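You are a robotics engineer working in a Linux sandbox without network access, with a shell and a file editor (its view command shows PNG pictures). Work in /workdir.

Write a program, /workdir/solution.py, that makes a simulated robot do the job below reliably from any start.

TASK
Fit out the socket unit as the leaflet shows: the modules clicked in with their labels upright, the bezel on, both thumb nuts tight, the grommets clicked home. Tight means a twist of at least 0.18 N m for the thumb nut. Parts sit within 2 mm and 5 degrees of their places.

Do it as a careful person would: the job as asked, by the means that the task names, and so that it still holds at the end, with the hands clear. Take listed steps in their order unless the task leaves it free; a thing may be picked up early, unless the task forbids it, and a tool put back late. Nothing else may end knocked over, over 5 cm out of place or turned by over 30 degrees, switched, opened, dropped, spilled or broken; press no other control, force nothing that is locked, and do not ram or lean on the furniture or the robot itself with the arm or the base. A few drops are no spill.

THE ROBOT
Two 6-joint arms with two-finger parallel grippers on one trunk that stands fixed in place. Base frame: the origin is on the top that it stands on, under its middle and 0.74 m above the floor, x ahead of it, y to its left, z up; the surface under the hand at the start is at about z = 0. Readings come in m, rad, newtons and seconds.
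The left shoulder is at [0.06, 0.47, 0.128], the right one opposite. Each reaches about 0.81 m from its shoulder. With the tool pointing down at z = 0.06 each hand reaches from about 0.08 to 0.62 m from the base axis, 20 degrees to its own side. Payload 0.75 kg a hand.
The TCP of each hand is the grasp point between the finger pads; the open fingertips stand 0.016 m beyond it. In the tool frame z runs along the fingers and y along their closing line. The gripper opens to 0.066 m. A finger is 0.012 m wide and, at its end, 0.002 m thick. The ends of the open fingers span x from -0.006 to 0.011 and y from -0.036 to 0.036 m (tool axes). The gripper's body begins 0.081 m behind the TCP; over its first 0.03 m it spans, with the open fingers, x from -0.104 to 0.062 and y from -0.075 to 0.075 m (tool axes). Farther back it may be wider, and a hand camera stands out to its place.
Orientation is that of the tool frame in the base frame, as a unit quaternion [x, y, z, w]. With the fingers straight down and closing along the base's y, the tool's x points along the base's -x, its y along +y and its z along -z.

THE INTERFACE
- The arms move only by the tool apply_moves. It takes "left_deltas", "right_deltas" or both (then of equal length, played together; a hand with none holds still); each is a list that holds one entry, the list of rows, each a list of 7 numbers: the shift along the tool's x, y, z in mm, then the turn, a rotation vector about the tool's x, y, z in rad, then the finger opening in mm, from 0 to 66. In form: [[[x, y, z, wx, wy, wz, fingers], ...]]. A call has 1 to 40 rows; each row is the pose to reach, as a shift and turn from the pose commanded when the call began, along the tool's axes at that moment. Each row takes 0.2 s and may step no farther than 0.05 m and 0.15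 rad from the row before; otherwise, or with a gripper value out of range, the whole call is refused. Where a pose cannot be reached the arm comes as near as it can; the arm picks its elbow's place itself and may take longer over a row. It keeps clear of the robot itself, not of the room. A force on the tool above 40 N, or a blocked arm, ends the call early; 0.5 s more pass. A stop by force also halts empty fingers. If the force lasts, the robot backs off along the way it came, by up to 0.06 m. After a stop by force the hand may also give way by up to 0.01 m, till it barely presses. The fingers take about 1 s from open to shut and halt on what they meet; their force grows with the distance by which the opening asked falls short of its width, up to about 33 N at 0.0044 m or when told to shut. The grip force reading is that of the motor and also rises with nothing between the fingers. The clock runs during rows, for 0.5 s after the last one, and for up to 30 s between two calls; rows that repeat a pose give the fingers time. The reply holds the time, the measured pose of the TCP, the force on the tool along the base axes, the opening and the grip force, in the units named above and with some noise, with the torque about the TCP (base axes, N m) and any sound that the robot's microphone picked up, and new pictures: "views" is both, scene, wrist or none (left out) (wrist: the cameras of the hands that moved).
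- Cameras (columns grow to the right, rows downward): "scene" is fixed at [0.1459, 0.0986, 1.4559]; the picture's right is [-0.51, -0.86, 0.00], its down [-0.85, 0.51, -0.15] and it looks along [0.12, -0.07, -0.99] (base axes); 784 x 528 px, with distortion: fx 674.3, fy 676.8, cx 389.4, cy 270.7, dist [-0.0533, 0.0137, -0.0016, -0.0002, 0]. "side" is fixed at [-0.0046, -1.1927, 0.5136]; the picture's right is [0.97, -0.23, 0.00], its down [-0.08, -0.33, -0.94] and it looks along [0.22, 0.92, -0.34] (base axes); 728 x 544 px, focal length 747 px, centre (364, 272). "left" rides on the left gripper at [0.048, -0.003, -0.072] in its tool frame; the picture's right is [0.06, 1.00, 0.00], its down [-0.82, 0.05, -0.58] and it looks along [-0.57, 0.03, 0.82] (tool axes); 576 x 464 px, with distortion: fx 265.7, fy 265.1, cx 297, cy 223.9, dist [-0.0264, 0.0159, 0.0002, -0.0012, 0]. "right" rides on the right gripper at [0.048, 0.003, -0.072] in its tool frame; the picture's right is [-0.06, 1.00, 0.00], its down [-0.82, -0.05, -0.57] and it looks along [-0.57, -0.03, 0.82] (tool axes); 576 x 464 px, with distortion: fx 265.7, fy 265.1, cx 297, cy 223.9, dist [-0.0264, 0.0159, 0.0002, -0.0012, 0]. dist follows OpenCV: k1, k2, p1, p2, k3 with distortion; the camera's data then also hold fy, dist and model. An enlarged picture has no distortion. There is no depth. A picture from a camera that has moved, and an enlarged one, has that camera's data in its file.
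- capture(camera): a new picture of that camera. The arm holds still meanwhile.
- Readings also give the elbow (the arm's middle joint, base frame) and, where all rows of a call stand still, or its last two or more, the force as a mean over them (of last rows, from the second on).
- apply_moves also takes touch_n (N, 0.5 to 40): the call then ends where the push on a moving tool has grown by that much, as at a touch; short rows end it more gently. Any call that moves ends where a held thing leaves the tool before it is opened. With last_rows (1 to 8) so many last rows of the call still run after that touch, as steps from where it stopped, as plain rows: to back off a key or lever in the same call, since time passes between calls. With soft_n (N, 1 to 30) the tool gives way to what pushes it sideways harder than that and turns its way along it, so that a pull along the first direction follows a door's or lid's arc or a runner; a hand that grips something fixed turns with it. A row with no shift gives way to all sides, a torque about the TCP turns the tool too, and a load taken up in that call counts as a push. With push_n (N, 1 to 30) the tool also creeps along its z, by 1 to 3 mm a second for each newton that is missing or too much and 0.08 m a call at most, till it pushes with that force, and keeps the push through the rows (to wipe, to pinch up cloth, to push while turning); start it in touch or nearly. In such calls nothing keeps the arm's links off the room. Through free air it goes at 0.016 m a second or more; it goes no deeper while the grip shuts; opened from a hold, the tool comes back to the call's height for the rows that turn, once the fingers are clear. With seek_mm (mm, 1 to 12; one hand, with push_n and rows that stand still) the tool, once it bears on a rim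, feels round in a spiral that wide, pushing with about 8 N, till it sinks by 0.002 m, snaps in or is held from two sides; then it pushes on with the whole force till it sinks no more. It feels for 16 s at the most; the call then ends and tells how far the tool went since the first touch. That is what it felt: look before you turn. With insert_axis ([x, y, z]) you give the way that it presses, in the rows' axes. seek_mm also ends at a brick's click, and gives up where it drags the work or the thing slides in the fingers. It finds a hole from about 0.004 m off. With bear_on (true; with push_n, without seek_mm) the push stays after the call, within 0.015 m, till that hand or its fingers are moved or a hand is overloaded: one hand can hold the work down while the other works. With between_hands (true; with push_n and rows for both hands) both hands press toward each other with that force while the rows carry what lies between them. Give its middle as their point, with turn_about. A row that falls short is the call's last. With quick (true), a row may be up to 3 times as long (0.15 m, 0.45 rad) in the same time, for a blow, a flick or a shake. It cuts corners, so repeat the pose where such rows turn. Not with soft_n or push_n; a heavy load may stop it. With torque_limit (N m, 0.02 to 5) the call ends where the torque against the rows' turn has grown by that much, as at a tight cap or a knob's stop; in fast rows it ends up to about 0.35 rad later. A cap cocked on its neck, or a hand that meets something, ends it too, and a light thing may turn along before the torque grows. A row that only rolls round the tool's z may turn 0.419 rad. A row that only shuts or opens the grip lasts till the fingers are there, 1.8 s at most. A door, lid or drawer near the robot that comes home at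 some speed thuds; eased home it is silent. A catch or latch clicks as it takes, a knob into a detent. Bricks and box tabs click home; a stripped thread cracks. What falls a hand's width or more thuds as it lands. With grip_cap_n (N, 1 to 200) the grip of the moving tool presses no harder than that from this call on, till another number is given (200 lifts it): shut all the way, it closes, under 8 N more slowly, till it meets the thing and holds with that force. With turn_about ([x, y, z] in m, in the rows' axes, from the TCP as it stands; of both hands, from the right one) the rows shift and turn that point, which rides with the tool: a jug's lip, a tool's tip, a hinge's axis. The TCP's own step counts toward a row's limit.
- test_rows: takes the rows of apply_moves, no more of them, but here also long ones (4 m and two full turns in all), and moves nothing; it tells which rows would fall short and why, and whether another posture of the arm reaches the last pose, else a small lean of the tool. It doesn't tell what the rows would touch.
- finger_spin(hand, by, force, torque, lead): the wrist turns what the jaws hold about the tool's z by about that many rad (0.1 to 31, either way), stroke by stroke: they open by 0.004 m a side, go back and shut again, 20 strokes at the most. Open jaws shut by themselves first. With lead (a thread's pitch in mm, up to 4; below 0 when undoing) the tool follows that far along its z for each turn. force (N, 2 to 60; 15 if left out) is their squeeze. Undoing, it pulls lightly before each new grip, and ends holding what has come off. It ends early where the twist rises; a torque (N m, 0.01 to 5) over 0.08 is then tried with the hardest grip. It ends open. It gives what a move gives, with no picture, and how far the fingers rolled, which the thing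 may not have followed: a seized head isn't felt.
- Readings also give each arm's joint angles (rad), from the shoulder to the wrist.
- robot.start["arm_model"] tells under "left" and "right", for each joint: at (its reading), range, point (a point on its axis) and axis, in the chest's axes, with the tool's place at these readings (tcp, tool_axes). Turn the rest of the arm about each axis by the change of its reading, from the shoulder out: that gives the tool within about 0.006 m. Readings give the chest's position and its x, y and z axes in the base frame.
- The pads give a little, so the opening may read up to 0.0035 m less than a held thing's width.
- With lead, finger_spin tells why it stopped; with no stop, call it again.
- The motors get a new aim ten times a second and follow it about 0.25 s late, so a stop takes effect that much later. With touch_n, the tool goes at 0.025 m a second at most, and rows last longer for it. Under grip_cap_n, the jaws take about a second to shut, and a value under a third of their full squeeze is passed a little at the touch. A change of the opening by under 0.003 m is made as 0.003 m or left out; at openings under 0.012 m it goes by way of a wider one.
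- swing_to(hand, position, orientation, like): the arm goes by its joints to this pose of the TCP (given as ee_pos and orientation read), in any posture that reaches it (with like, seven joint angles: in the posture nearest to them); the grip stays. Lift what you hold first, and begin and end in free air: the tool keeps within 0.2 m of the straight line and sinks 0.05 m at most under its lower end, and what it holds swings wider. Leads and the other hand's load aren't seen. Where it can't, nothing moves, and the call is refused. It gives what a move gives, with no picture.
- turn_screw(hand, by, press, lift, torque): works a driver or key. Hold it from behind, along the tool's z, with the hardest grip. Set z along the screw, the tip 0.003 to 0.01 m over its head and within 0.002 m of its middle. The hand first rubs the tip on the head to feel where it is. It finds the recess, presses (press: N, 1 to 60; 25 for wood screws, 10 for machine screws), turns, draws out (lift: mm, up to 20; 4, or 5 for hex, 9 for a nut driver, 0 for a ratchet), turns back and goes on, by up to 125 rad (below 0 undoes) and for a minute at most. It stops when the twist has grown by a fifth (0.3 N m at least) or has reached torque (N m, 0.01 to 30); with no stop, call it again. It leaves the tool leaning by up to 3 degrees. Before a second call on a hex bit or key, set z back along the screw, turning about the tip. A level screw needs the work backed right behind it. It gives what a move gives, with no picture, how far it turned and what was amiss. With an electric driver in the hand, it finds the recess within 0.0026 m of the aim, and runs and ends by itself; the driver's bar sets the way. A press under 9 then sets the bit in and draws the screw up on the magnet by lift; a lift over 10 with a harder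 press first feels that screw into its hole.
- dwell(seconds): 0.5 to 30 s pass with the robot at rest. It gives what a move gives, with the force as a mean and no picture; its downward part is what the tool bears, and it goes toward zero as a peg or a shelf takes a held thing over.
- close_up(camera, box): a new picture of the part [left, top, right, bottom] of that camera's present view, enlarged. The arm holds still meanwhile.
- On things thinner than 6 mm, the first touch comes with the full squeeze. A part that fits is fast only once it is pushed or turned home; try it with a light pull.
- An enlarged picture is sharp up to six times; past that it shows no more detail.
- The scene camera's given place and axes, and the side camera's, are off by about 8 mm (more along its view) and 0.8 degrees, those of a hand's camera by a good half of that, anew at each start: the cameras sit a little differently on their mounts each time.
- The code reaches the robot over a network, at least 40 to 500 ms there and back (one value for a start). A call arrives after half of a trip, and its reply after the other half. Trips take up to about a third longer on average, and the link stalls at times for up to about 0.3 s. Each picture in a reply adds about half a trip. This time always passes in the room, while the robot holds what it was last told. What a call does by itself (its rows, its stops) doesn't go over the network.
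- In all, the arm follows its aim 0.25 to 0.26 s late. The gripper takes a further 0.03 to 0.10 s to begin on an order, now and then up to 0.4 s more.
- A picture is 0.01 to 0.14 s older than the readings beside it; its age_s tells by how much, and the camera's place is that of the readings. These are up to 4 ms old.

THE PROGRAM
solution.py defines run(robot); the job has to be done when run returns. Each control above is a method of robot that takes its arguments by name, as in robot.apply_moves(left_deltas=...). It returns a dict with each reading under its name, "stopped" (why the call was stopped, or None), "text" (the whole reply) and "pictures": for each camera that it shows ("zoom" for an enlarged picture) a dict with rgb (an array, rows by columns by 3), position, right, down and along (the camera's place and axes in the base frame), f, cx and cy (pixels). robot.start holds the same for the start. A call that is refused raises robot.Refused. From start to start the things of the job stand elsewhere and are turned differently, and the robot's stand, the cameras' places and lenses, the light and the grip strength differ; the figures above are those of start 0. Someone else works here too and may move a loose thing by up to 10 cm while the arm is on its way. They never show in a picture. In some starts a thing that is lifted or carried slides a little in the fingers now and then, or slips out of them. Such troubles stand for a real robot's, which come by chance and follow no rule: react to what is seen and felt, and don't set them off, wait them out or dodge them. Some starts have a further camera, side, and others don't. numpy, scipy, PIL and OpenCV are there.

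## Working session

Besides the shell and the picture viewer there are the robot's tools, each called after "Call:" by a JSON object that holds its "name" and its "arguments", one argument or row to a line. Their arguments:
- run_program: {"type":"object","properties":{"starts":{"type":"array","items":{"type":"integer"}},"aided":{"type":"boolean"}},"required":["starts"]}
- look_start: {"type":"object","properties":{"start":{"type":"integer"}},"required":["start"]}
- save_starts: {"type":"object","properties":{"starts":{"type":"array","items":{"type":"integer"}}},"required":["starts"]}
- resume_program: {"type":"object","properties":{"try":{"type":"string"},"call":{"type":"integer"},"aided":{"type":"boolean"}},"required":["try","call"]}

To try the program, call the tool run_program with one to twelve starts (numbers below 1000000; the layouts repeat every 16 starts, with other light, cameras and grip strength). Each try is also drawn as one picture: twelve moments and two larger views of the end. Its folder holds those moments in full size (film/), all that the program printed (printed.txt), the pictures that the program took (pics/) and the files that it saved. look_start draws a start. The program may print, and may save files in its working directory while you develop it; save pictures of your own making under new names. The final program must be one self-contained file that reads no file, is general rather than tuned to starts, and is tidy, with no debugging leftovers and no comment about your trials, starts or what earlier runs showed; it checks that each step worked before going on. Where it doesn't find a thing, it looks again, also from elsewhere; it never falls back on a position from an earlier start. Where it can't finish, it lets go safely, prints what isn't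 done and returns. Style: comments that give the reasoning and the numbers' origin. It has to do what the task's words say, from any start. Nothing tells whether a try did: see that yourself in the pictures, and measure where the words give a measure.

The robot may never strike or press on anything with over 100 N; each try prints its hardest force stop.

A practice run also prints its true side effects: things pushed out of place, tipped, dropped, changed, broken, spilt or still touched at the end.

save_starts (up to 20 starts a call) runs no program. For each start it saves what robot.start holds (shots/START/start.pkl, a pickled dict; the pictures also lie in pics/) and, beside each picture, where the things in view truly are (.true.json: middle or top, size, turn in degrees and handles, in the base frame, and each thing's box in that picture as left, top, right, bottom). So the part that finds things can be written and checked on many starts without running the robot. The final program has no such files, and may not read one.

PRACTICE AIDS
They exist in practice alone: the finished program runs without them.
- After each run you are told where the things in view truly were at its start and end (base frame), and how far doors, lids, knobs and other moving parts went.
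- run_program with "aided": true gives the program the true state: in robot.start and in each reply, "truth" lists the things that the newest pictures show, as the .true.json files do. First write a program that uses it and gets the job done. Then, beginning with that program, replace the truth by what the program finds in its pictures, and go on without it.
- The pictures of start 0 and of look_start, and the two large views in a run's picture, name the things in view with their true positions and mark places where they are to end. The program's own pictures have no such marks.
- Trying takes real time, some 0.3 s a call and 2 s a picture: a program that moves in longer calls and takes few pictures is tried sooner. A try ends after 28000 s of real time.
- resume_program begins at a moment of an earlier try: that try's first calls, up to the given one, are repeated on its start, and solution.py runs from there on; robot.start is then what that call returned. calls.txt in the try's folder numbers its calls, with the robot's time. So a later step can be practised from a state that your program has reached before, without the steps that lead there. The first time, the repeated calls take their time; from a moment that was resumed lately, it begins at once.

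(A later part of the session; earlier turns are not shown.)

```bash
cd /workdir && cat src/h_plan.py src/j_run.py && grep -n "pushes" src/e_parts.py && sed -n 1,236p src/d_arm.py
```

```text
# ---------------------------------------------------------------- which hand, which grasp, by which way

HOVER = 55 * MM             # over a grasp, so that the fingertips and their load pass over all loose parts
REGRASP = 3.0               # the cost of setting a part down to take it anew; an awkward grasp costs 1 to 2
TIGHT = 8.0                 # the cost of a pose that doesn't keep the usual margins


def awkwardness(arm, relief, tools, opening):
    """A cost for each of some poses of the tool: infinite where the arm can't come down to it."""
    q = arm.joints(tools)
    costs = np.full(len(tools), np.inf)
    able = np.flatnonzero(reachable(arm, q, relief) & reachable(arm, arm.joints(raised(tools, HOVER)), relief))
    points, ranks = hand_points(round(min(opening, WIDE) / MM))
    for chunk in np.array_split(able, 1 + len(able) // 500):
        chunk = chunk[relief.spare(tools[chunk], points, 0) > 0]
        spare = relief.spare(tools[chunk], points, ranks)
        cramped = relief.spare(tools[chunk], points, ranks + 1) < np.minimum(spare, 0.01) - 0.014
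        _, _, elbow, forearm, bend, roll = q[chunk].T
        costs[chunk] = (0.6 * (1 + tools[chunk, 2, 2]) + 0.8 * cramped + np.clip(0.5 - spare / 0.008, 0, 0.5)
                        + TIGHT * (spare < 0)
                        + 0.15 * forearm ** 2 + 0.02 * roll ** 2 + 2 * np.maximum(np.abs(roll) - 2.7, 0)
                        + 2 * np.maximum(0.9 - elbow, 0) + 2 * np.maximum(elbow - 2.7, 0)
                        + 2 * np.maximum(0.6 - bend, 0))
    return costs


class Plan:
    """The cheapest way to bring a part to its seat, if need be by free spots where it is taken anew.

    A module that lies on its side has to be stood up in that way, and a part that the housing's
    nearer arm can't reach is passed on. Tables of costs run over poses, arms and grasps.
    """

    def __init__(self, bench, part):
        self.arms, self.part, self.kind = bench.arms, part, part.kind
        self.relief, self.housing, self.out = bench.relief(but=part), bench.housing.pose, bench.way_out(part)

    def costs(self, poses, grasps, same, gape=GAPE, slant=0.2):
        """The table of costs, and for each entry which of the turns in `same` gives it."""
        tools = np.array(poses)[:, None, None] @ np.array(same)[:, None] @ np.array([g.pose for g in grasps])
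        # The fingers close level, and the hand comes from at least 25 degrees above the table.
        fair = (np.abs(tools[..., 2, 1]) < slant) & (tools[..., 2, 2] < -0.42)
        widths = np.array([g.width for g in grasps])
        table = np.full((len(self.arms), *fair.shape), np.inf)
        for (arm, costs), width in itertools.product(zip(self.arms, table), set(widths)):
            chosen = fair & (widths == width)
            if chosen.any():
                costs[chosen] = awkwardness(arm, self.relief, tools[chosen], width + gape)
        table += [grasp.cost for grasp in grasps]
        return np.swapaxes(table.min(axis=2), 0, 1), np.swapaxes(table.argmin(axis=2), 0, 1)

    def seats(self):
        """While its face hasn't been read, a part may as well be the other way round."""
        same = self.kind.same
        return same if self.part.known or len(same) > 1 else [np.eye(4), turn(Z * np.pi)]

    def finishing(self, grasps):
        """The cost of fitting it from each grasp; it is let go before the fingers meet its neighbours."""
        lift = min(18 * MM, self.kind.entry - 5 * MM)
        costs, which = self.costs([raised(self.housing @ self.part.seat, lift)], grasps, self.seats(), 8 * MM)
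        lean = np.abs([g.lean for g in grasps])
        return np.where(lean > (0 if self.kind is NUT else 32), np.inf, costs[0] + lean / 25), which[0]

    def spots(self, rests):
        """Poses on the table with free room round them; the bezel is only ever put back where it was."""
        if self.kind is BEZEL:
            return []
        size = norm((self.part.shape.corners - self.part.shape.middle)[:, :2]).max()
        places = np.array([shift(x, y, 0.01) for x in np.arange(0.1, 0.52, 0.05) for y in np.arange(-0.4, 0.41, 0.05)])
        disc = np.vstack([drum(2 * size / MM * share, 0, 0)[:24] for share in (0.3, 0.6, 0.8, 1)])
        bases = np.min([norm(places[:, :2, 3] - arm.chain.shoulder[:2]) for arm in self.arms], axis=0)
        places = places[(self.relief.spare(places, disc, -1) > 0) & (bases > 0.24)]
        return [raised(place, -0.01) @ turn(Z * angle * DEG) @ rest for place in places for rest in rests
                for angle in range(0, 1 if self.kind.period == 1 and abs(rest[2, 2]) > 0.9 else 360, 30)]

    def outlooks(self):
        """Ever fuller answers to what is left to pay from each grasp and from each spot."""
        held = self.finishing(self.kind.grasps)[0]
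        yield held, [], np.zeros(0)
        for rests in (self.kind.rests[:1], self.kind.rests):
            spots = self.spots(rests)
            if spots:
                costs = self.costs(spots, self.kind.grasps, self.kind.same)[0]
                # The arms are best known near the housing, and the way on from there is short.
                costs += 1.5 * norm(np.array(spots)[:, :2, 3] - self.housing[:2, 3])[:, None, None]
                for _ in range(3):
                    lying = REGRASP + (costs + held).min(axis=(1, 2))
                    held = np.minimum(held, (costs + lying[:, None, None]).min(axis=0))
                yield held, spots, lying

    def taking(self):
        """The arm, the grasp, and the tool's pose in the part's frame, with which to take the part, or None."""
        pose, grasps = self.out @ self.kind.settled(self.part.pose), self.kind.grasps
        slant = 0.75 if self.kind.askew(pose) else 0.3
        costs, which = (table[0] for table in self.costs([pose], grasps, self.kind.same, GAPE, slant))
        for (held, _, _), good in zip(self.outlooks(), (REGRASP, 2 * REGRASP, 1e3)):
            total = costs + held + [[self.part.tried[arm, grasp] for grasp in grasps] for arm in self.arms]
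            for a, g in zip(*np.unravel_index(np.argsort(total, axis=None)[:40], total.shape)):
                way = self.kind.same[which[a, g]] @ grasps[g].pose
                if total[a, g] < good and self.arms[a].allows(raised(pose @ way, -3 * MM), grasps[g].width + GAPE):
                    return self.arms[a], grasps[g], way
        return None

    def dragging(self):
        """Likewise for a part that is hemmed in: a makeshift grasp, and a free lane of 60 mm to drag it along."""
        kind, pose = self.kind, self.kind.settled(self.part.pose)
        body = np.vstack([outline(prism, 8 * MM) for prism in kind.shape.prisms])
        lanes = [np.array([shift(length * np.cos(a), length * np.sin(a), 0) for length in (0.02, 0.04, 0.06)])
                 for a in np.arange(24) * np.pi / 12]
        lanes = [lane for lane in lanes if self.relief.spare(raised(lane @ pose, 4 * MM), body, 0).min() > 0]
        near = [(grasp, same) for grasp in kind.grasps for same in kind.same
                if abs((pose @ same @ grasp.pose)[2, 1]) < 0.4 and (pose @ same @ grasp.pose)[2, 2] < -0.3]
        if kind is BEZEL or not lanes or not near:
            return None
        after = self.costs([lane[-1] @ pose for lane in lanes], kind.grasps, kind.same)[0].min(axis=(1, 2))
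        grasps = [grasp.skewed(same) for grasp, same in near * (12000 // len(near))]
        # A grasp counts for more if it still has room when the part turns out to lie 2 mm elsewhere.
        poses = [shift(2 * MM * way) @ pose for way in (0 * X, X, -X, Y, -Y)]
        costs = self.costs(poses, grasps, [np.eye(4)], GAPE, 0.45)[0]
        total = costs[0] + np.minimum(costs[1:], 2 * TIGHT).mean(axis=0)
        for a, g in zip(*np.unravel_index(np.argsort(total, axis=None)[:40], total.shape)):
            arm, grasp, tool = self.arms[a], grasps[g], pose @ grasps[g].pose
            ways = after + [awkwardness(arm, self.relief, lane @ tool, grasp.width + GAPE).mean() for lane in lanes]
            if total[a, g] + ways.min() < np.inf and arm.allows(tool, grasp.width + GAPE):
                grasp.drag = lanes[ways.argmin()][-1]
                return arm, grasp, grasp.pose
        return None

    def bringing(self, arm):
        """Where the arm is to bring what it holds: a turn of its seat, or else None and a spot.

        Where nothing else will do, the spot is the one from which it was taken.
        """
        grasp, a = copy.copy(arm.grasp), self.arms.index(arm)
        grasp.pose = inv(arm.hold)
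        direct, which = (table[a, 0] for table in self.finishing([grasp]))
        direct = direct if self.part.known else np.inf
        for _, spots, lying in self.outlooks() if direct > REGRASP else ():
            if spots:
                # The hold as seen may be some millimetres deeper than the one planned.
                above = raised(np.array(spots), 4 * MM)
                costs, turns = (table[:, a, 0] for table in self.costs(above, [grasp], self.kind.same))
                k = (costs + lying).argmin()
                if costs[k] + lying[k] < direct:
                    return None, spots[k] @ self.kind.same[turns[k]]
                if direct < np.inf:
                    break
        return (self.kind.same[which], None) if direct < np.inf else (None, self.part.pose)


def run(robot):
    fitter = Fitter(robot)
    try:
        ready = any(fitter.attempt(fitter.survey) for _ in range(3))
        # The leaflet's steps build on each other, so none is begun unless those before it are done.
        for part in fitter.parts if ready else ():
            fitter.fit(part)
            if not part.fitted:
                break
    finally:
        fitter.leave()
        left = [part.name for part in fitter.parts if not part.fitted]
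        print("Not done: " + ", ".join(left) + "." if left else "The socket unit is fitted out.")
66:    it then comes to rest by its weight, and pushes are the ways to set the fingertips on or round it.
70:                 entry=0.0, perch=0.0, pushes=()):
72:        self.entry, self.perch, self.pushes = entry * MM, perch * MM, pushes
127:def pushes_on(opening, yaws):
131:def module_kind(width, colour, pushes, marks=(), face=(), same=(0,)):
141:                entry=30, perch=11, pushes=pushes)
150:                entry=11, perch=6, pushes=pushes_on(38, range(0, 180, 30)))
163:                entry=20, perch=1, pushes=pushes_on(20, range(0, 180, 30)))
181:    return Kind(shape, "light", grasps=grasps, lift=15 * MM, entry=19, pushes=pushes_on(WIDE / MM, range(0, 180, 30)))
204:MAINS = module_kind(45.3, "light", pushes_on(20, range(0, 180, 30)), rim(drum(38, 0, 0)), same=(0, 180))
206:SWITCH = module_kind(45.3, "red", pushes_on(37.5, [90]), rim(slab(29.5, 21.4, 0, 0, 0, -5.2)),
256:            + [Thing(name + " module", module_kind(22.3, colour, pushes_on(28, [0])), bay, CAP)


# ---------------------------------------------------------------- moving an arm

TIPS = np.array([3, 0, 16]) * MM        # the point between the fingertips, in the tool frame
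WIDE = 66 * MM                          # the gripper's full opening
# Behind the fingers (tool frame, mm): their rail, the camera, the bracket opposite it, the wrist.
HAND_BODY = [slab(48, 150, -115, -80), slab(32, 40, -110, -62, 46), slab(96, 48, -155, -90, -68),
             drum(80, -230, -110, sides=8)]


def finger_prisms(opening):
    """The two wedge-shaped fingers in the tool frame."""
    finger = np.vstack([slab(55, 24, -62, -44, 2, 15), slab(12, 3, 16, 16, 3, 1.5)[:4]]) + Y * opening / 2
    return [finger, finger * (1, -1, 1)]


class Mishap(Exception):
    """A step didn't go as planned; the part in hand has to be seen to afresh."""


class Arm(Camera):
    """One arm: where its tool truly is, and moves that allow for its sag and friction.

    The true joint angles are the read ones plus offsets, which calibrate() finds. A joint comes to
    rest at aim + sag - band when it was moving up, and at aim + sag + band when it was moving down.
    """
    STIFFNESS = np.array([43, 265, 227, 35, 50, 10])        # N m a radian, from the readings under load

    def __init__(self, robot, name):
        super().__init__(robot, name)
        self.chain = Chain(robot.start["arm_model"][name], robot.start["chest position"])
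        self.offsets = np.zeros(6)
        self.learnt = np.zeros((2, 6))          # what is to be added to the usual sag and band
        self.clicks = 0                         # how many have been heard during its moves
        self.read(robot.start)
        self.mount = self.given_mount = inv(self.pose) @ given_pose(self.first)       # the camera in the tool frame
        self.aim, self.asked = self.q, WIDE
        self.adrift = True                      # whether the commanded pose is known only roughly
        self.load = self.grasp = self.hold = None       # what it holds, how, and its pose in the tool frame

    def read(self, reply):
        T = shift(np.array(reply[self.name + "_ee_pos"], float))
        T[:3, :3] = Rotation.from_quat(reply[self.name + "_orientation"]).as_matrix()
        self.q = self.chain.inverse(T)
        self.opening = reply[self.name + "_gripper_width"]
        self.force = np.array(reply[self.name + "_contact_force"], float)
        self.twist = -T[:3, 2] @ reply[self.name + "_moment"]       # what resists a clockwise roll
        self.reply, self.clicks = reply, self.clicks + ("snap" in reply["text"])

    @property
    def pose(self):
        return self.chain.pose(self.q + self.offsets)

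    def joints(self, T):
        return (self.chain.inverse(T) - self.offsets + np.pi) % (2 * np.pi) - np.pi

    def play(self, q):
        """Sag and band (rad); both grow with the lever that the arm's weight has about each joint."""
        T, points, axes = self.chain.forward(q)
        weights = np.array([[0, 0, 0], [.35, .35, .3], [0, .6, .4], [0, 0, 1], [0, 0, 1], [0, 0, 0]])
        lever = np.cross(weights @ [points[2], points[4], T[:3, 3]] - points, axes)[:, 2]
        sag = lever * (0, 50, 42, 33, 20, 0)        # mrad, as fitted to where the joints come to rest
        band = (2.5, 4.5, 3, 3, 3.5, 3.5) + np.abs(lever) * (0, 25, 20, 10, 0, 0)
        return np.array([sag, band]) / 1000 + self.learnt

    def learn(self, sense):
        """After a move through free air, the joints that moved tell their sag and their friction."""
        sag, band = self.play(self.q)
        miss = (self.q - (self.aim + sag - sense * band)) * np.abs(sense)
        learnt = self.learnt + (0.35 * miss, -0.2 * miss * sense)
        self.learnt = np.clip(learnt, [[-0.012], [-0.003]], [[0.012], [0.005]])

    def send(self, aims, opening=None, **options):
        """Command these joint angles one after another, in as many rows and calls as that takes."""
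        self.asked = self.asked if opening is None else opening
        stops = [self.aim, *aims]
        aims = np.vstack([way_between(a, b) for a, b in zip(stops, stops[1:])])
        for batch in np.array_split(aims, np.ceil(len(aims) / 24)):     # 24 rows turn by less than half a turn
            steps = inv(self.chain.pose(self.aim)) @ self.chain.pose(batch)
            self.play_rows([(*step[:3, 3] / MM, *rotvec(step)) for step in steps], batch[-1], **options)

    def play_rows(self, rows, aim, **options):
        rows = [[float(v) for v in (*row, self.asked / MM)] for row in rows]
        self.note(self.robot.apply_moves(**{self.name + "_deltas": [rows]}, **options), aim)

    def note(self, reply, aim):
        """Take in the reply to a move. After a stop, the robot holds the arm where it has got to."""
        self.read(reply)
        self.aim = aim
        if reply["stopped"]:
            self.lose_aim()
            raise Mishap(f"the {self.name} arm was stopped: {reply['stopped']}")

    def lose_aim(self):
        self.aim, self.adrift = self.q - self.play(self.q)[0], True

    def roll(self, angle, **options):
        """Turn the wrist alone to that angle, in the long rows that are allowed for this."""
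        by = angle - self.aim[5]
        angles = np.linspace(0, by, 2 + int(abs(by) / 0.41))[1:]
        self.play_rows([(0, 0, 0, 0, 0, a) for a in angles], np.r_[self.aim[:5], angle], **options)

    def seek(self):
        """Let the robot feel round for a hole under the load; the height tells whether it found one."""
        with contextlib.suppress(Mishap):
            self.grip(0, rows=2, push_n=6, seek_mm=4, insert_axis=(-self.chain.pose(self.aim)[2, :3]).tolist())
        self.swing(self.q)      # the search may have left the commanded pose a centimetre to the side

    def follow(self, goals, free=True, **options):
        """Lead the joints through these angles; each is aimed past its goal by its friction."""
        last, aims, sense = self.q, [], np.zeros(6)
        for goal in goals:
            moves = np.abs(goal - last) > 0.7e-3
            sense = np.where(moves, np.sign(goal - last), sense)
            last = np.where(moves, goal, last)
            sag, band = self.play(goal)
            aims.append(goal - sag + sense * band)
        self.send(aims, **options)
        if free and not self.adrift:
            # Sag and friction explain up to 0.02 rad. Near its own body the robot silently cuts a move short.
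            if np.abs(self.q - goals[-1]).max() > 0.03:
                self.lose_aim()
                raise Mishap(f"the {self.name} arm fell short of its goal")
            self.learn(sense)

    def allows(self, T, opening):
        """Whether the robot lets the tool go to T; it keeps the hand some 30 mm from the arm's own base."""
        if norm((T[:3, 3] - self.chain.shoulder)[:2]) > 0.27:
            return True
        rows, spin = [], np.zeros(3)
        for step in inv(self.chain.pose(self.aim)) @ self.chain.pose(np.linspace(self.aim, self.joints(T), 20)):
            vector = rotvec(step)       # past half a turn, the long way round keeps the rows in step
            spin = min(vector, vector * (1 - 2 * np.pi / (norm(vector) + 1e-9)), key=lambda v: norm(v - spin))
            rows.append([float(v) for v in (*step[:3, 3] / MM, *spin, min(opening, WIDE) / MM)])
        short = re.search(r"fall short: row ([\d, ]+)", self.robot.test_rows(**{self.name + "_deltas": [rows]})["text"])
        return not short or str(len(rows)) not in short.group(1)

    def line(self, T, step=30 * MM, **options):
        """A straight move of the tool."""
        start = self.pose
        way = gap(start, T)
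        count = int(np.ceil(max(norm(way[:3]) / step, norm(way[3:]) / (3.3 * step), 1)))
        goals = np.array([self.joints(nudge(start, way * (k + 1) / count)) for k in range(count)])
        low, high = self.chain.limits.T
        if np.abs(np.diff([self.q, *goals], axis=0)).max() > 1 or (np.clip(goals[-1], low, high) != goals[-1]).any():
            raise Mishap(f"the {self.name} arm's joints don't allow that move")
        self.follow(goals, **options)

    def settle(self, T, within):
        """Correct until it is that close to its place.

        The joints step by 1.5 mrad, which is up to 0.8 mm for the large ones. So the last bit is
        left to the wrist, whose short lever gives fine steps for a tilt too slight to matter.
        """
        for _ in range(6):
            if self.miss(T) < within:
                break
            goal = self.joints(T)
            if self.miss(T) < 2 * MM and abs(gap(self.pose, T)[2]) < 1.5 * MM:
                _, points, axes = self.chain.forward(self.q + self.offsets)
                corners = carry(self.pose, self.corners())
                levers = np.stack([(np.cross(axes[k], corners - points[k]) * (1, 1, 0.2)).ravel() for k in (3, 4, 5)])
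                goal = self.q + np.r_[0, 0, 0, np.linalg.lstsq(levers.T, self.misses(T).ravel(), rcond=None)[0]]
            self.follow([goal])
        return self.miss(T)

    def bear(self, T, force):
        """Push the fingertips straight down with some newtons, the tool being held up at about T.

        A deeper aim alone would also bend the wrist, whose side force jams a part in its hole.
        """
        q = self.joints(T)
        _, points, axes = self.chain.forward(q + self.offsets)
        bend = force * np.cross(carry(T, TIPS) - points, axes)[:, 2] / self.STIFFNESS
        sag, band = self.play(q)
        aim = q - sag + bend + band * np.tanh(bend / band)
        self.send(np.linspace(self.aim, aim, 6)[1:])

    def burden(self):
        """The solids of what it holds."""
        return placed(self.pose @ self.hold, self.load.shape.solids) if self.load else []

    def corners(self):
        """The corners of the load, or else round the fingertips, in the tool frame."""
        return carry(self.hold, self.load.shape.corners) if self.load else cube(TIPS, 0.012)

    def misses(self, T):
        """How far each of them is from where it would be with the tool at T; height matters less."""
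        return (carry(T, self.corners()) - carry(self.pose, self.corners())) * (1, 1, 0.2)

    def miss(self, T):
        return norm(self.misses(T)).max()

    def swing(self, q):
        """A long move by the joints; it also makes the commanded pose known again after a stop."""
        sense = np.sign(q - self.q) * (np.abs(q - self.q) > 0.02)
        sag, band = self.play(q)
        aim = q - sag + sense * band
        T = self.chain.pose(aim)
        self.note(self.robot.swing_to(hand=self.name, position=T[:3, 3].tolist(),
                                      orientation=Rotation.from_matrix(T[:3, :3]).as_quat().tolist(),
                                      like=np.insert(aim * self.chain.sense, 2, 0.0).tolist()), aim)
        self.adrift = False

    def grip(self, opening, rows=1, **options):
        """Set the fingers' opening (m) with the arm at rest."""
        self.send([self.aim] * rows, min(opening, WIDE), **options)

    def holds(self):
        """Whether the shut fingers stand as far apart as the load is wide; the pads give by up to 3.5 mm."""
        return -5 * MM < self.opening - self.grasp.width < 2.5 * MM

    def frame(self, q=None):
        """What the whole picture would take in, now or from another posture, past the open fingers."""
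        T = self.pose if q is None else self.chain.pose(q + self.offsets)
        return View(self.first, T @ self.mount, placed(T, map(planes_of, finger_prisms(WIDE))))

    def view(self, picture):
        """A picture of this hand's camera, placed by the calibrated arm."""
        fingers = placed(self.pose, map(planes_of, finger_prisms(self.opening)))
        view = View(picture, self.pose @ self.mount, fingers, self.gains)
        view.q = self.q
        return view

    def look(self, points=None):
        """The arm creeps on by some 0.4 mm after a move has ended, so it is let rest and read anew."""
        self.read(self.robot.dwell(seconds=0.5))
        return super().look(points)

    def shadow(self):
        """Solids that hold the whole arm with room to spare, for what it may hide."""
        T, joints, _ = self.chain.forward(self.q + self.offsets)
        links = [np.vstack([cube(joints[k], 0.06), cube(joints[k + 1], 0.06)]) for k in (1, 2)]
        hand = carry(T, np.vstack([*HAND_BODY, *finger_prisms(0.07)]) * (1.15, 1.15, 1))
        return [planes_of(corners) for corners in (*links, hand)]
```

```bash
cd /workdir && sed -n 1,135p src/e_parts.py && cat tmp/n0.py && ls runs/051_start126 runs/049_start126 | head -60 && cat exp/full.py exp/devkit.py
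```

```text
# ---------------------------------------------------------------- the parts (as measured, in mm)

HOUSING_TOP = 45 * MM       # over the table
CAP = 9 * MM                # how far a seated module stands over the housing
BIG_BAYS = [(x, 23.5) for x in (-46, 0, 46)]
SMALL_BAYS = [(23 * (k - 2.5), -23.5) for k in range(6)]
STUDS = [(-100, -32), (100, -32)]
CABLE_HOLES = [(-100, 26), (100, 26)]
GAPE = 14 * MM              # how much wider than a part the fingers open round it


class Grasp:
    """The tool's pose in a part's frame, and the width between the fingers.

    The fingers close along the part's y turned by yaw (or, endwise, along its z), lean about that
    line, and have the middle of their tips at the anchor. Flipped, the hand is turned half round.
    """

    def __init__(self, anchor, width, yaw, lean, flip, endwise=False, cost=0.0):
        self.width, self.lean, self.cost = width * MM, lean, cost + endwise
        self.pose = (shift(np.multiply(anchor, MM)) @ turn(Z * yaw * DEG) @ turn(X * endwise * np.pi / 2)
                     @ turn(Y * lean * DEG) @ DOWN @ turn(Z * flip * np.pi) @ shift(-TIPS))
        self.drag = None        # for a makeshift grasp, the shift by which it is to drag the part

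    def skewed(self, same):
        """A makeshift: this grasp, turned and set off at random by no more than still pinches the part."""
        angles = RANDOM.uniform(-1, 1, 3) * (12, 12, 28) * DEG
        offset = RANDOM.uniform((-8, 0, 0), (8, 0, 8)) * MM
        other, roll = copy.copy(self), abs(angles[2])
        other.pose = same @ self.pose @ shift(TIPS + offset) @ turn(angles) @ shift(-TIPS)
        # Across a slanting part, the 12 mm wide fingers have to open wider; 4 mm a side is all that is added.
        other.width = round(self.width / np.cos(roll) + 12 * MM * np.tan(roll) + 8 * MM - GAPE, 3)
        other.cost += 2 * norm(angles * (1, 0, 1)) + 50 * abs(offset[0])
        return other


def grasps_round(widths, depth, height, past=0):
    """Grasps from all round a part; widths gives, for each yaw, its width at the top and at the foot.

    Coming from the side, the fingertips reach past a round part's axis, so that it can't squirt out.
    """
    grasps = []
    for yaw, (top, foot) in widths.items():
        for lean, flip in itertools.product((0, 12, 22, 32, 48, 57, 62, 90, 122, 150, 180), (0, 1)):
            # The lower corner of a leaning fingertip, 6 mm from its middle, keeps to the depth.
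            x, z = (0, -depth + 6 * np.sin(lean * DEG)) if lean < 40 else (-past, -min(depth - 1, height / 3))
            z, width = (z, top) if lean < 110 else (min(8 - height, -height / 3), foot)
            grasps += [Grasp((side * x * (lean < 180), 0, z), width, yaw, side * lean, flip)
                       for side in (1, -1)[:1 + (0 < lean < 180)]]
    return grasps


def grasps_endwise(height, leans):
    """Where its sides are hemmed in, a lying part can be fetched out by its face and its foot."""
    return [Grasp((0, 0, -height / 2), height, 0, lean, flip, endwise=True) for lean in leans for flip in (0, 1)]


class Kind:
    """A shape with its telling colour, the ways it can rest on the table and the ways to hold it.

    rests are poses over the table's origin, upright first. After a turn about its z by the
    period (degrees) its outline is the same, and after one by each of `same` the whole part is.
    entry is how far above its seat it first meets its bay, hole or stud, perch how far above it
    it then comes to rest by its weight, and pushes are the ways to set the fingertips on or round it.
    """

    def __init__(self, shape, colour, tips=(), period=360, same=(0,), grasps=(), lift=0.0,
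                 entry=0.0, perch=0.0, pushes=()):
        self.shape, self.colour, self.period, self.grasps = shape, colour, period, list(grasps)
        self.entry, self.perch, self.pushes = entry * MM, perch * MM, pushes
        self.same = [turn(Z * angle * DEG) for angle in same]
        self.rests = [raised(self.grounded(turn(np.multiply(vector, DEG))), lift) for vector in ((0, 0, 0), *tips)]

    def grounded(self, R):
        """The pose with that turn in which it touches the table, its middle over the origin."""
        x, y, _ = carry(R, self.shape.middle)
        return shift(-x, -y, -carry(R, self.shape.corners)[:, 2].min()) @ R

    def tumbled(self):
        """Many poses in which it may have come to lie after a fall; a large flat thing only tilts."""
        if len(self.rests) == 1:
            return [self.grounded(turn(np.r_[RANDOM.normal(0, 0.1, 2), 0]) @ turn(Z * angle * DEG))
                    for angle in np.arange(0, 360, 0.6)]
        count = 200 if self.period == 1 else 1200       # one of them is within some 12 degrees of any turn
        return [self.grounded(turn(v)) for v in Rotation.from_quat(RANDOM.normal(size=(count, 4))).as_rotvec()]

    def rested(self, T):
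        """The nearest pose in which it would truly rest on the table."""
        rest = max(self.rests, key=lambda rest: rest[2, :3] @ T[2, :3])
        M = T[:3, :3] @ rest[:3, :3].T
        x, y, _ = carry(T, self.shape.middle)
        return shift(x, y, 0) @ turn(Z * np.arctan2(M[1, 0] - M[0, 1], M[0, 0] + M[1, 1])) @ rest

    def askew(self, T):
        """Whether a part leans or lies on something, by more than a camera's errors can make it seem."""
        way = gap(self.rested(T), T)
        return bool(self.grasps) and (abs(way[2]) > 7 * MM or norm(way[3:]) > 6 * DEG)

    def settled(self, T):
        """How it truly lies, if it is seen at T."""
        return T if self.askew(T) else self.rested(T)

    def headings(self, rest, step):
        """That rest at all headings that look different."""
        span = self.period if abs(rest[2, 2]) > 0.9 else 360
        return [turn(Z * angle * DEG) @ rest for angle in np.arange(0, span, step)]


def housing_shape():
    """Its origin is the middle of its top, and y points to the row of big bays."""
    box = slab(250, 124, -45, 0)
    edges = edges_of(box)
    for place in CABLE_HOLES:
        edges += rim(drum(24.5, 0, -0.7, *place, sides=16))
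    for place in BIG_BAYS + SMALL_BAYS:
        edges += rim(slab(42.5 if place in BIG_BAYS else 19.5, 41.5, 0, -0.7, *place))
    ends = np.array([(x, y, 0) for x in (-119, -80, 80, 119) for y in (-54, -18, 2, 54)]) * MM
    holes = np.array([(x, y + 4 * k, 0) for x, y in CABLE_HOLES + SMALL_BAYS for k in (-1, 0, 1)]) * MM
    studs = [drum(6, 0, 20, *place, sides=8) for place in STUDS]
    shape = Shape([box, *studs], edges, [("grey", ends), ("dark", holes)], step=5 * MM)
    shape.solids[0] = planes_of(slab(250, 124, -45, -2))        # so as not to hide the bevelled mouths
    return shape


def pushes_on(opening, yaws):
    return [Grasp((0, 0, 0), opening, yaw, 0, flip) for yaw in yaws for flip in (0, 1)]


def module_kind(width, colour, pushes, marks=(), face=(), same=(0,)):
    """A cap on a body that is 3.3 mm narrower; the origin is the middle of the face."""
    cap, body = slab(width, 44.8, -8.9, 0), slab(width - 3.3, 41.5, -39, -8.9)
    paint = [*face, ("glossy" if face else colour, skin(cap, 5 * MM)), ("glossy", skin(body, 9 * MM))]
    shape = Shape([cap, body], edges_of(cap) + edges_of(body)[4:] + list(marks), paint)
import sys,glob,json,os,pickle,cv2,numpy as np,time
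exec(''.join(open(f).read() for f in sorted(glob.glob('/workdir/src/[a-y]_*.py'))))
def P(*a): pass
np.set_printoptions(precision=2, suppress=True, linewidth=200)
def bench(path):
    d=pickle.load(open(path,'rb'))
    class R:
        start=d['start']
        class Refused(Exception): pass
    b=Fitter(R)
    for t,v in zip([b.housing]+b.parts,d['things']): t.__dict__.update(v)
    for a,v in zip(b.arms,d['arms']): a.offsets,a.mount=v['offsets'],v['mount']; a.allows=lambda T,o:True; a.q=a.aim=b.parking(a)
    for k,p in d['scenery']: t=Thing('scenery',[LEAFLET,CARTON,REST][k]); t.pose=p; b.scenery.append(t)
    b.housing.shape=b.assembly()
    return b
runs/049_start126:
calls.txt
film
film.png
pics
printed.txt
solution.py

runs/051_start126:
calls.txt
dbg001.jpg
dbg002.jpg
dbg003.jpg
dbg004.jpg
dbg005.jpg
dbg006.jpg
dbg007.jpg
dbg008.jpg
dbg009.jpg
dbg010.jpg
dbg011.jpg
dbg012.jpg
dbg013.jpg
dbg014.jpg
dbg015.jpg
dbg016.jpg
dbg017.jpg
dbg018.jpg
dbg019.jpg
dbg020.jpg
dbg021.jpg
dbg022.jpg
dbg023.jpg
dbg024.jpg
dbg025.jpg
dbg026.jpg
dbg027.jpg
dbg028.jpg
dbg029.jpg
dbg030.jpg
dbg031.jpg
dbg032.jpg
dbg033.jpg
dbg034.jpg
dbg035.jpg
dbg036.jpg
dbg037.jpg
dbg038.jpg
dbg039.jpg
dbg040.jpg
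dbg041.jpg
dbg042.jpg
dbg043.jpg
dbg044.jpg
dbg045.jpg
dbg046.jpg
dbg047.jpg
dbg048.jpg
dbg049.jpg
dbg050.jpg
_run=run
_fit=Fitter.fit
_survey=Fitter.survey
def stamp(b): return 'call %d t=%.0f wall=%.0f cpu=%.0f'%(len(b.robot.log)+b.robot.before,max(a.reply['t'] for a in b.arms),time.time()-b.robot.t0,time.process_time())
def survey(b):
    _survey(b); P('== survey',stamp(b),[t.name for t in b.loose() if t.pose is None],len(b.scenery)); keep(b,'state_s.pkl')
def fit(b,part):
    _fit(b,part); P('==',part.name,part.fitted,stamp(b)); keep(b,'state%d.pkl'%b.parts.index(part))
Fitter.survey,Fitter.fit=survey,fit
def print(*a,_p=print,**k):
    if 'file' not in k and not str(a[0]).startswith(' '): DBG['quiet']=False; _p(*a,flush=True); DBG['quiet']=True
    return _p(*a,**k)
def run(robot):
    watchdog(5400); robot=Spy(robot); DBG['quiet']=DBG['loud']=True
    try: _run(robot)
    finally: pickle.dump(robot.log,open('log.pkl','wb'))


# ================================================================ development only
import threading, os, sys, time, pickle
np.set_printoptions(precision=2, suppress=True, linewidth=200)
def watchdog(sec):
    def f():
        threading.Event().wait(sec); print('WATCHDOG', flush=True); os._exit(3)
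    threading.Thread(target=f, daemon=True).start()
class Spy:
    """Logs every call."""
    def __init__(s, robot):
        s._r = robot; s.first = s.start = robot.start; s.before = 0; s.Refused = robot.Refused; s.log = []; s.truth = {}; s.note(robot.start); s.t0=time.time(); s.spent={}
    def note(s, r):
        for t in r.get('truth') or []: s.truth.setdefault(t['name'], []); 
        names = {t['name'] for t in r.get('truth') or []}
        s.latest = r.get('truth') or getattr(s, 'latest', [])
    def __getattr__(s, name):
        f = getattr(s._r, name)
        def call(**k):
            t = time.time(); r = f(**k); s.note(r); dt=time.time()-t
            a=s.spent.setdefault(name,[0,0.]); a[0]+=1; a[1]+=dt
            s.log.append((name, k, {a: b for a, b in r.items() if a not in ('pictures',)}, dt)); return r
        return call
def brief(r):
    keep=[l for l in r['text'].split('\n') if not re.match(r'(left|right)[_ ]|chest|t:',l)]
    return ' / '.join(keep)[:600]
def truth_pose_errors(b, truth):
    out=[]
    for th in b.loose():
        if th.pose is None: out.append(th.name[:8]+':LOST'); continue
        w=th.name.split(); key=w[1] if w[0] in('first','second','blue','yellow') else w[0]
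        c=[t for t in truth if key in t['name'] and t['name']!='bezel rest']
        d=min((norm(np.array(t['centre'][:2])-th.middle()[:2]) for t in c),default=-1e-3)
        out.append('%.0f'%(d*1000))
    return ' '.join(out)
def keep(b,name='state.pkl'):
    d=dict(arms=[dict((k,v) for k,v in a.__dict__.items() if k in('offsets','mount','given_mount','learnt','aim','asked','gains','hold','adrift'))|dict(load=a.load and a.load.name,grasp=a.load and a.load.kind.grasps.index(a.grasp)) for a in b.arms],
           scene=(b.scene.fix,b.scene.gains),things=[dict((k,v) for k,v in t.__dict__.items() if k not in('kind','shape','tried')) for t in [b.housing]+b.parts],
           scenery=[([LEAFLET,CARTON,REST].index(t.kind),t.pose) for t in b.scenery],start=dict(b.robot.first),calls=len(b.robot.log)+b.robot.before)
    pickle.dump(d,open(name,'wb'))
def revive(robot,path,cls):
    d=pickle.load(open(path,'rb')); now=robot.start; robot.start=robot.first=d['start']; robot.before=d['calls']; b=cls(robot)
    for t,v in zip([b.housing]+b.parts,d['things']): t.__dict__.update(v)
    r=robot.dwell(seconds=.5) if hasattr(robot,'_r') else None
    for a,v in zip(b.arms,d['arms']):
        a.__dict__.update(v); a.load=next((p for p in b.parts if p.name==v['load']),None)
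        if a.load: a.grasp=a.load.kind.grasps[v.get('grasp') or 0]
        if r: a.read(r)
        if a.asked>1: a.asked*=MM
    b.scene.fix,b.scene.gains=d['scene']
    for k,p in d['scenery']: t=Thing('scenery',[LEAFLET,CARTON,REST][k]); t.pose=p; b.scenery.append(t)
    b.housing.shape=b.assembly()
    return b

DBG=dict(n=0,on=True,loud=False)
def snap(view,shape,T,label,others=(),size=320):
    DBG['n']+=1
    v=view.around(carry(T,shape.middle),norm(shape.corners-shape.middle).max()+.005,1e9); sc=size/max(v.rgb.shape)
    im=cv2.resize((255*(v.rgb[...,::-1]/255.)**.7).astype('u1'),None,fx=sc,fy=sc,interpolation=cv2.INTER_AREA if sc<1 else cv2.INTER_CUBIC)
    for u in v.project(carry(T,shape.points[v.shows(shape,T,shape.points,others)])): cv2.circle(im,tuple(np.round(((u+.5)*sc-.5)*8).astype(int).tolist()),7,(0,0,255),-1,cv2.LINE_AA,3)
    cv2.putText(im,'%d %s'%(DBG['n'],label),(2,14),0,.45,(255,255,255)); cv2.imwrite('dbg%03d.jpg'%DBG['n'],im)
_refine,_fit_near=refine,fit_near
def refine(views,shape,T,doubt,expected=None,others=(),*a,**k):
    fit=_refine(views,shape,T,doubt,expected,others,*a,**k); who=sys._getframe(1).f_code.co_name
    if who not in('fit_near','sight_housing','survey','track','<genexpr>','<listcomp>') and DBG['on']:
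        snap(views[0],shape,fit.pose,'%s %.2f'%(who,fit.support),others)
        if DBG['loud']: print('   ',DBG['n'],who,'%.2f'%fit.support,gap(T,fit.pose)*np.r_[[1000]*3,[57.3]*3])
    return fit
_track=track
def track(view,shape,T,doubt,others=(),starts=()):
    fit=_track(view,shape,T,doubt,others,starts); who=sys._getframe(1).f_code.co_name
    if DBG['on']: snap(view,shape,fit.pose,'%s %.2f'%(who,fit.support),others)
    if DBG['loud']: print('   ',DBG['n'],who,'%.2f'%fit.support,gap(T,fit.pose)*np.r_[[1000]*3,[57.3]*3])
    return fit
def fit_near(view,thing,poses,radius,others,*a):
    r=_fit_near(view,thing,poses,radius,others,*a); who=sys._getframe(1).f_code.co_name
    if who=='fit_lying': who='lying' if not a else 'askew'
    if who not in('undisturbed','<genexpr>','spot','lying') or (who=='undisturbed' and r[0]<SURE) or (who=='lying' and r[0]>.45):
        snap(view,thing.shape,r[1],'%s %.2f'%(who,r[0]),others)
        if DBG['loud']: print('   ',DBG['n'],who,thing.name,'%.2f'%r[0],gap(thing.pose,r[1])*np.r_[[1000]*3,[57.3]*3] if thing.pose is not None else carry(r[1],thing.shape.middle)*1000)
    return r
def sound(r):
    return ' '.join(l for l in r['text'].split('\n') if not re.match(r'(left|right)[_ ]|chest|t:|truth|picture',l))[:300]

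_out=[]
def P(*a):
    if not _out: _out.append(open('out.txt','w'))
    print(*[round(x,4) if isinstance(x,float) else x for x in a],file=_out[0],flush=True)
def print(*a,_p=print,**k):
    if 'file' in k or not DBG.get('quiet'): return _p(*a,**k)
    P(*a)
```

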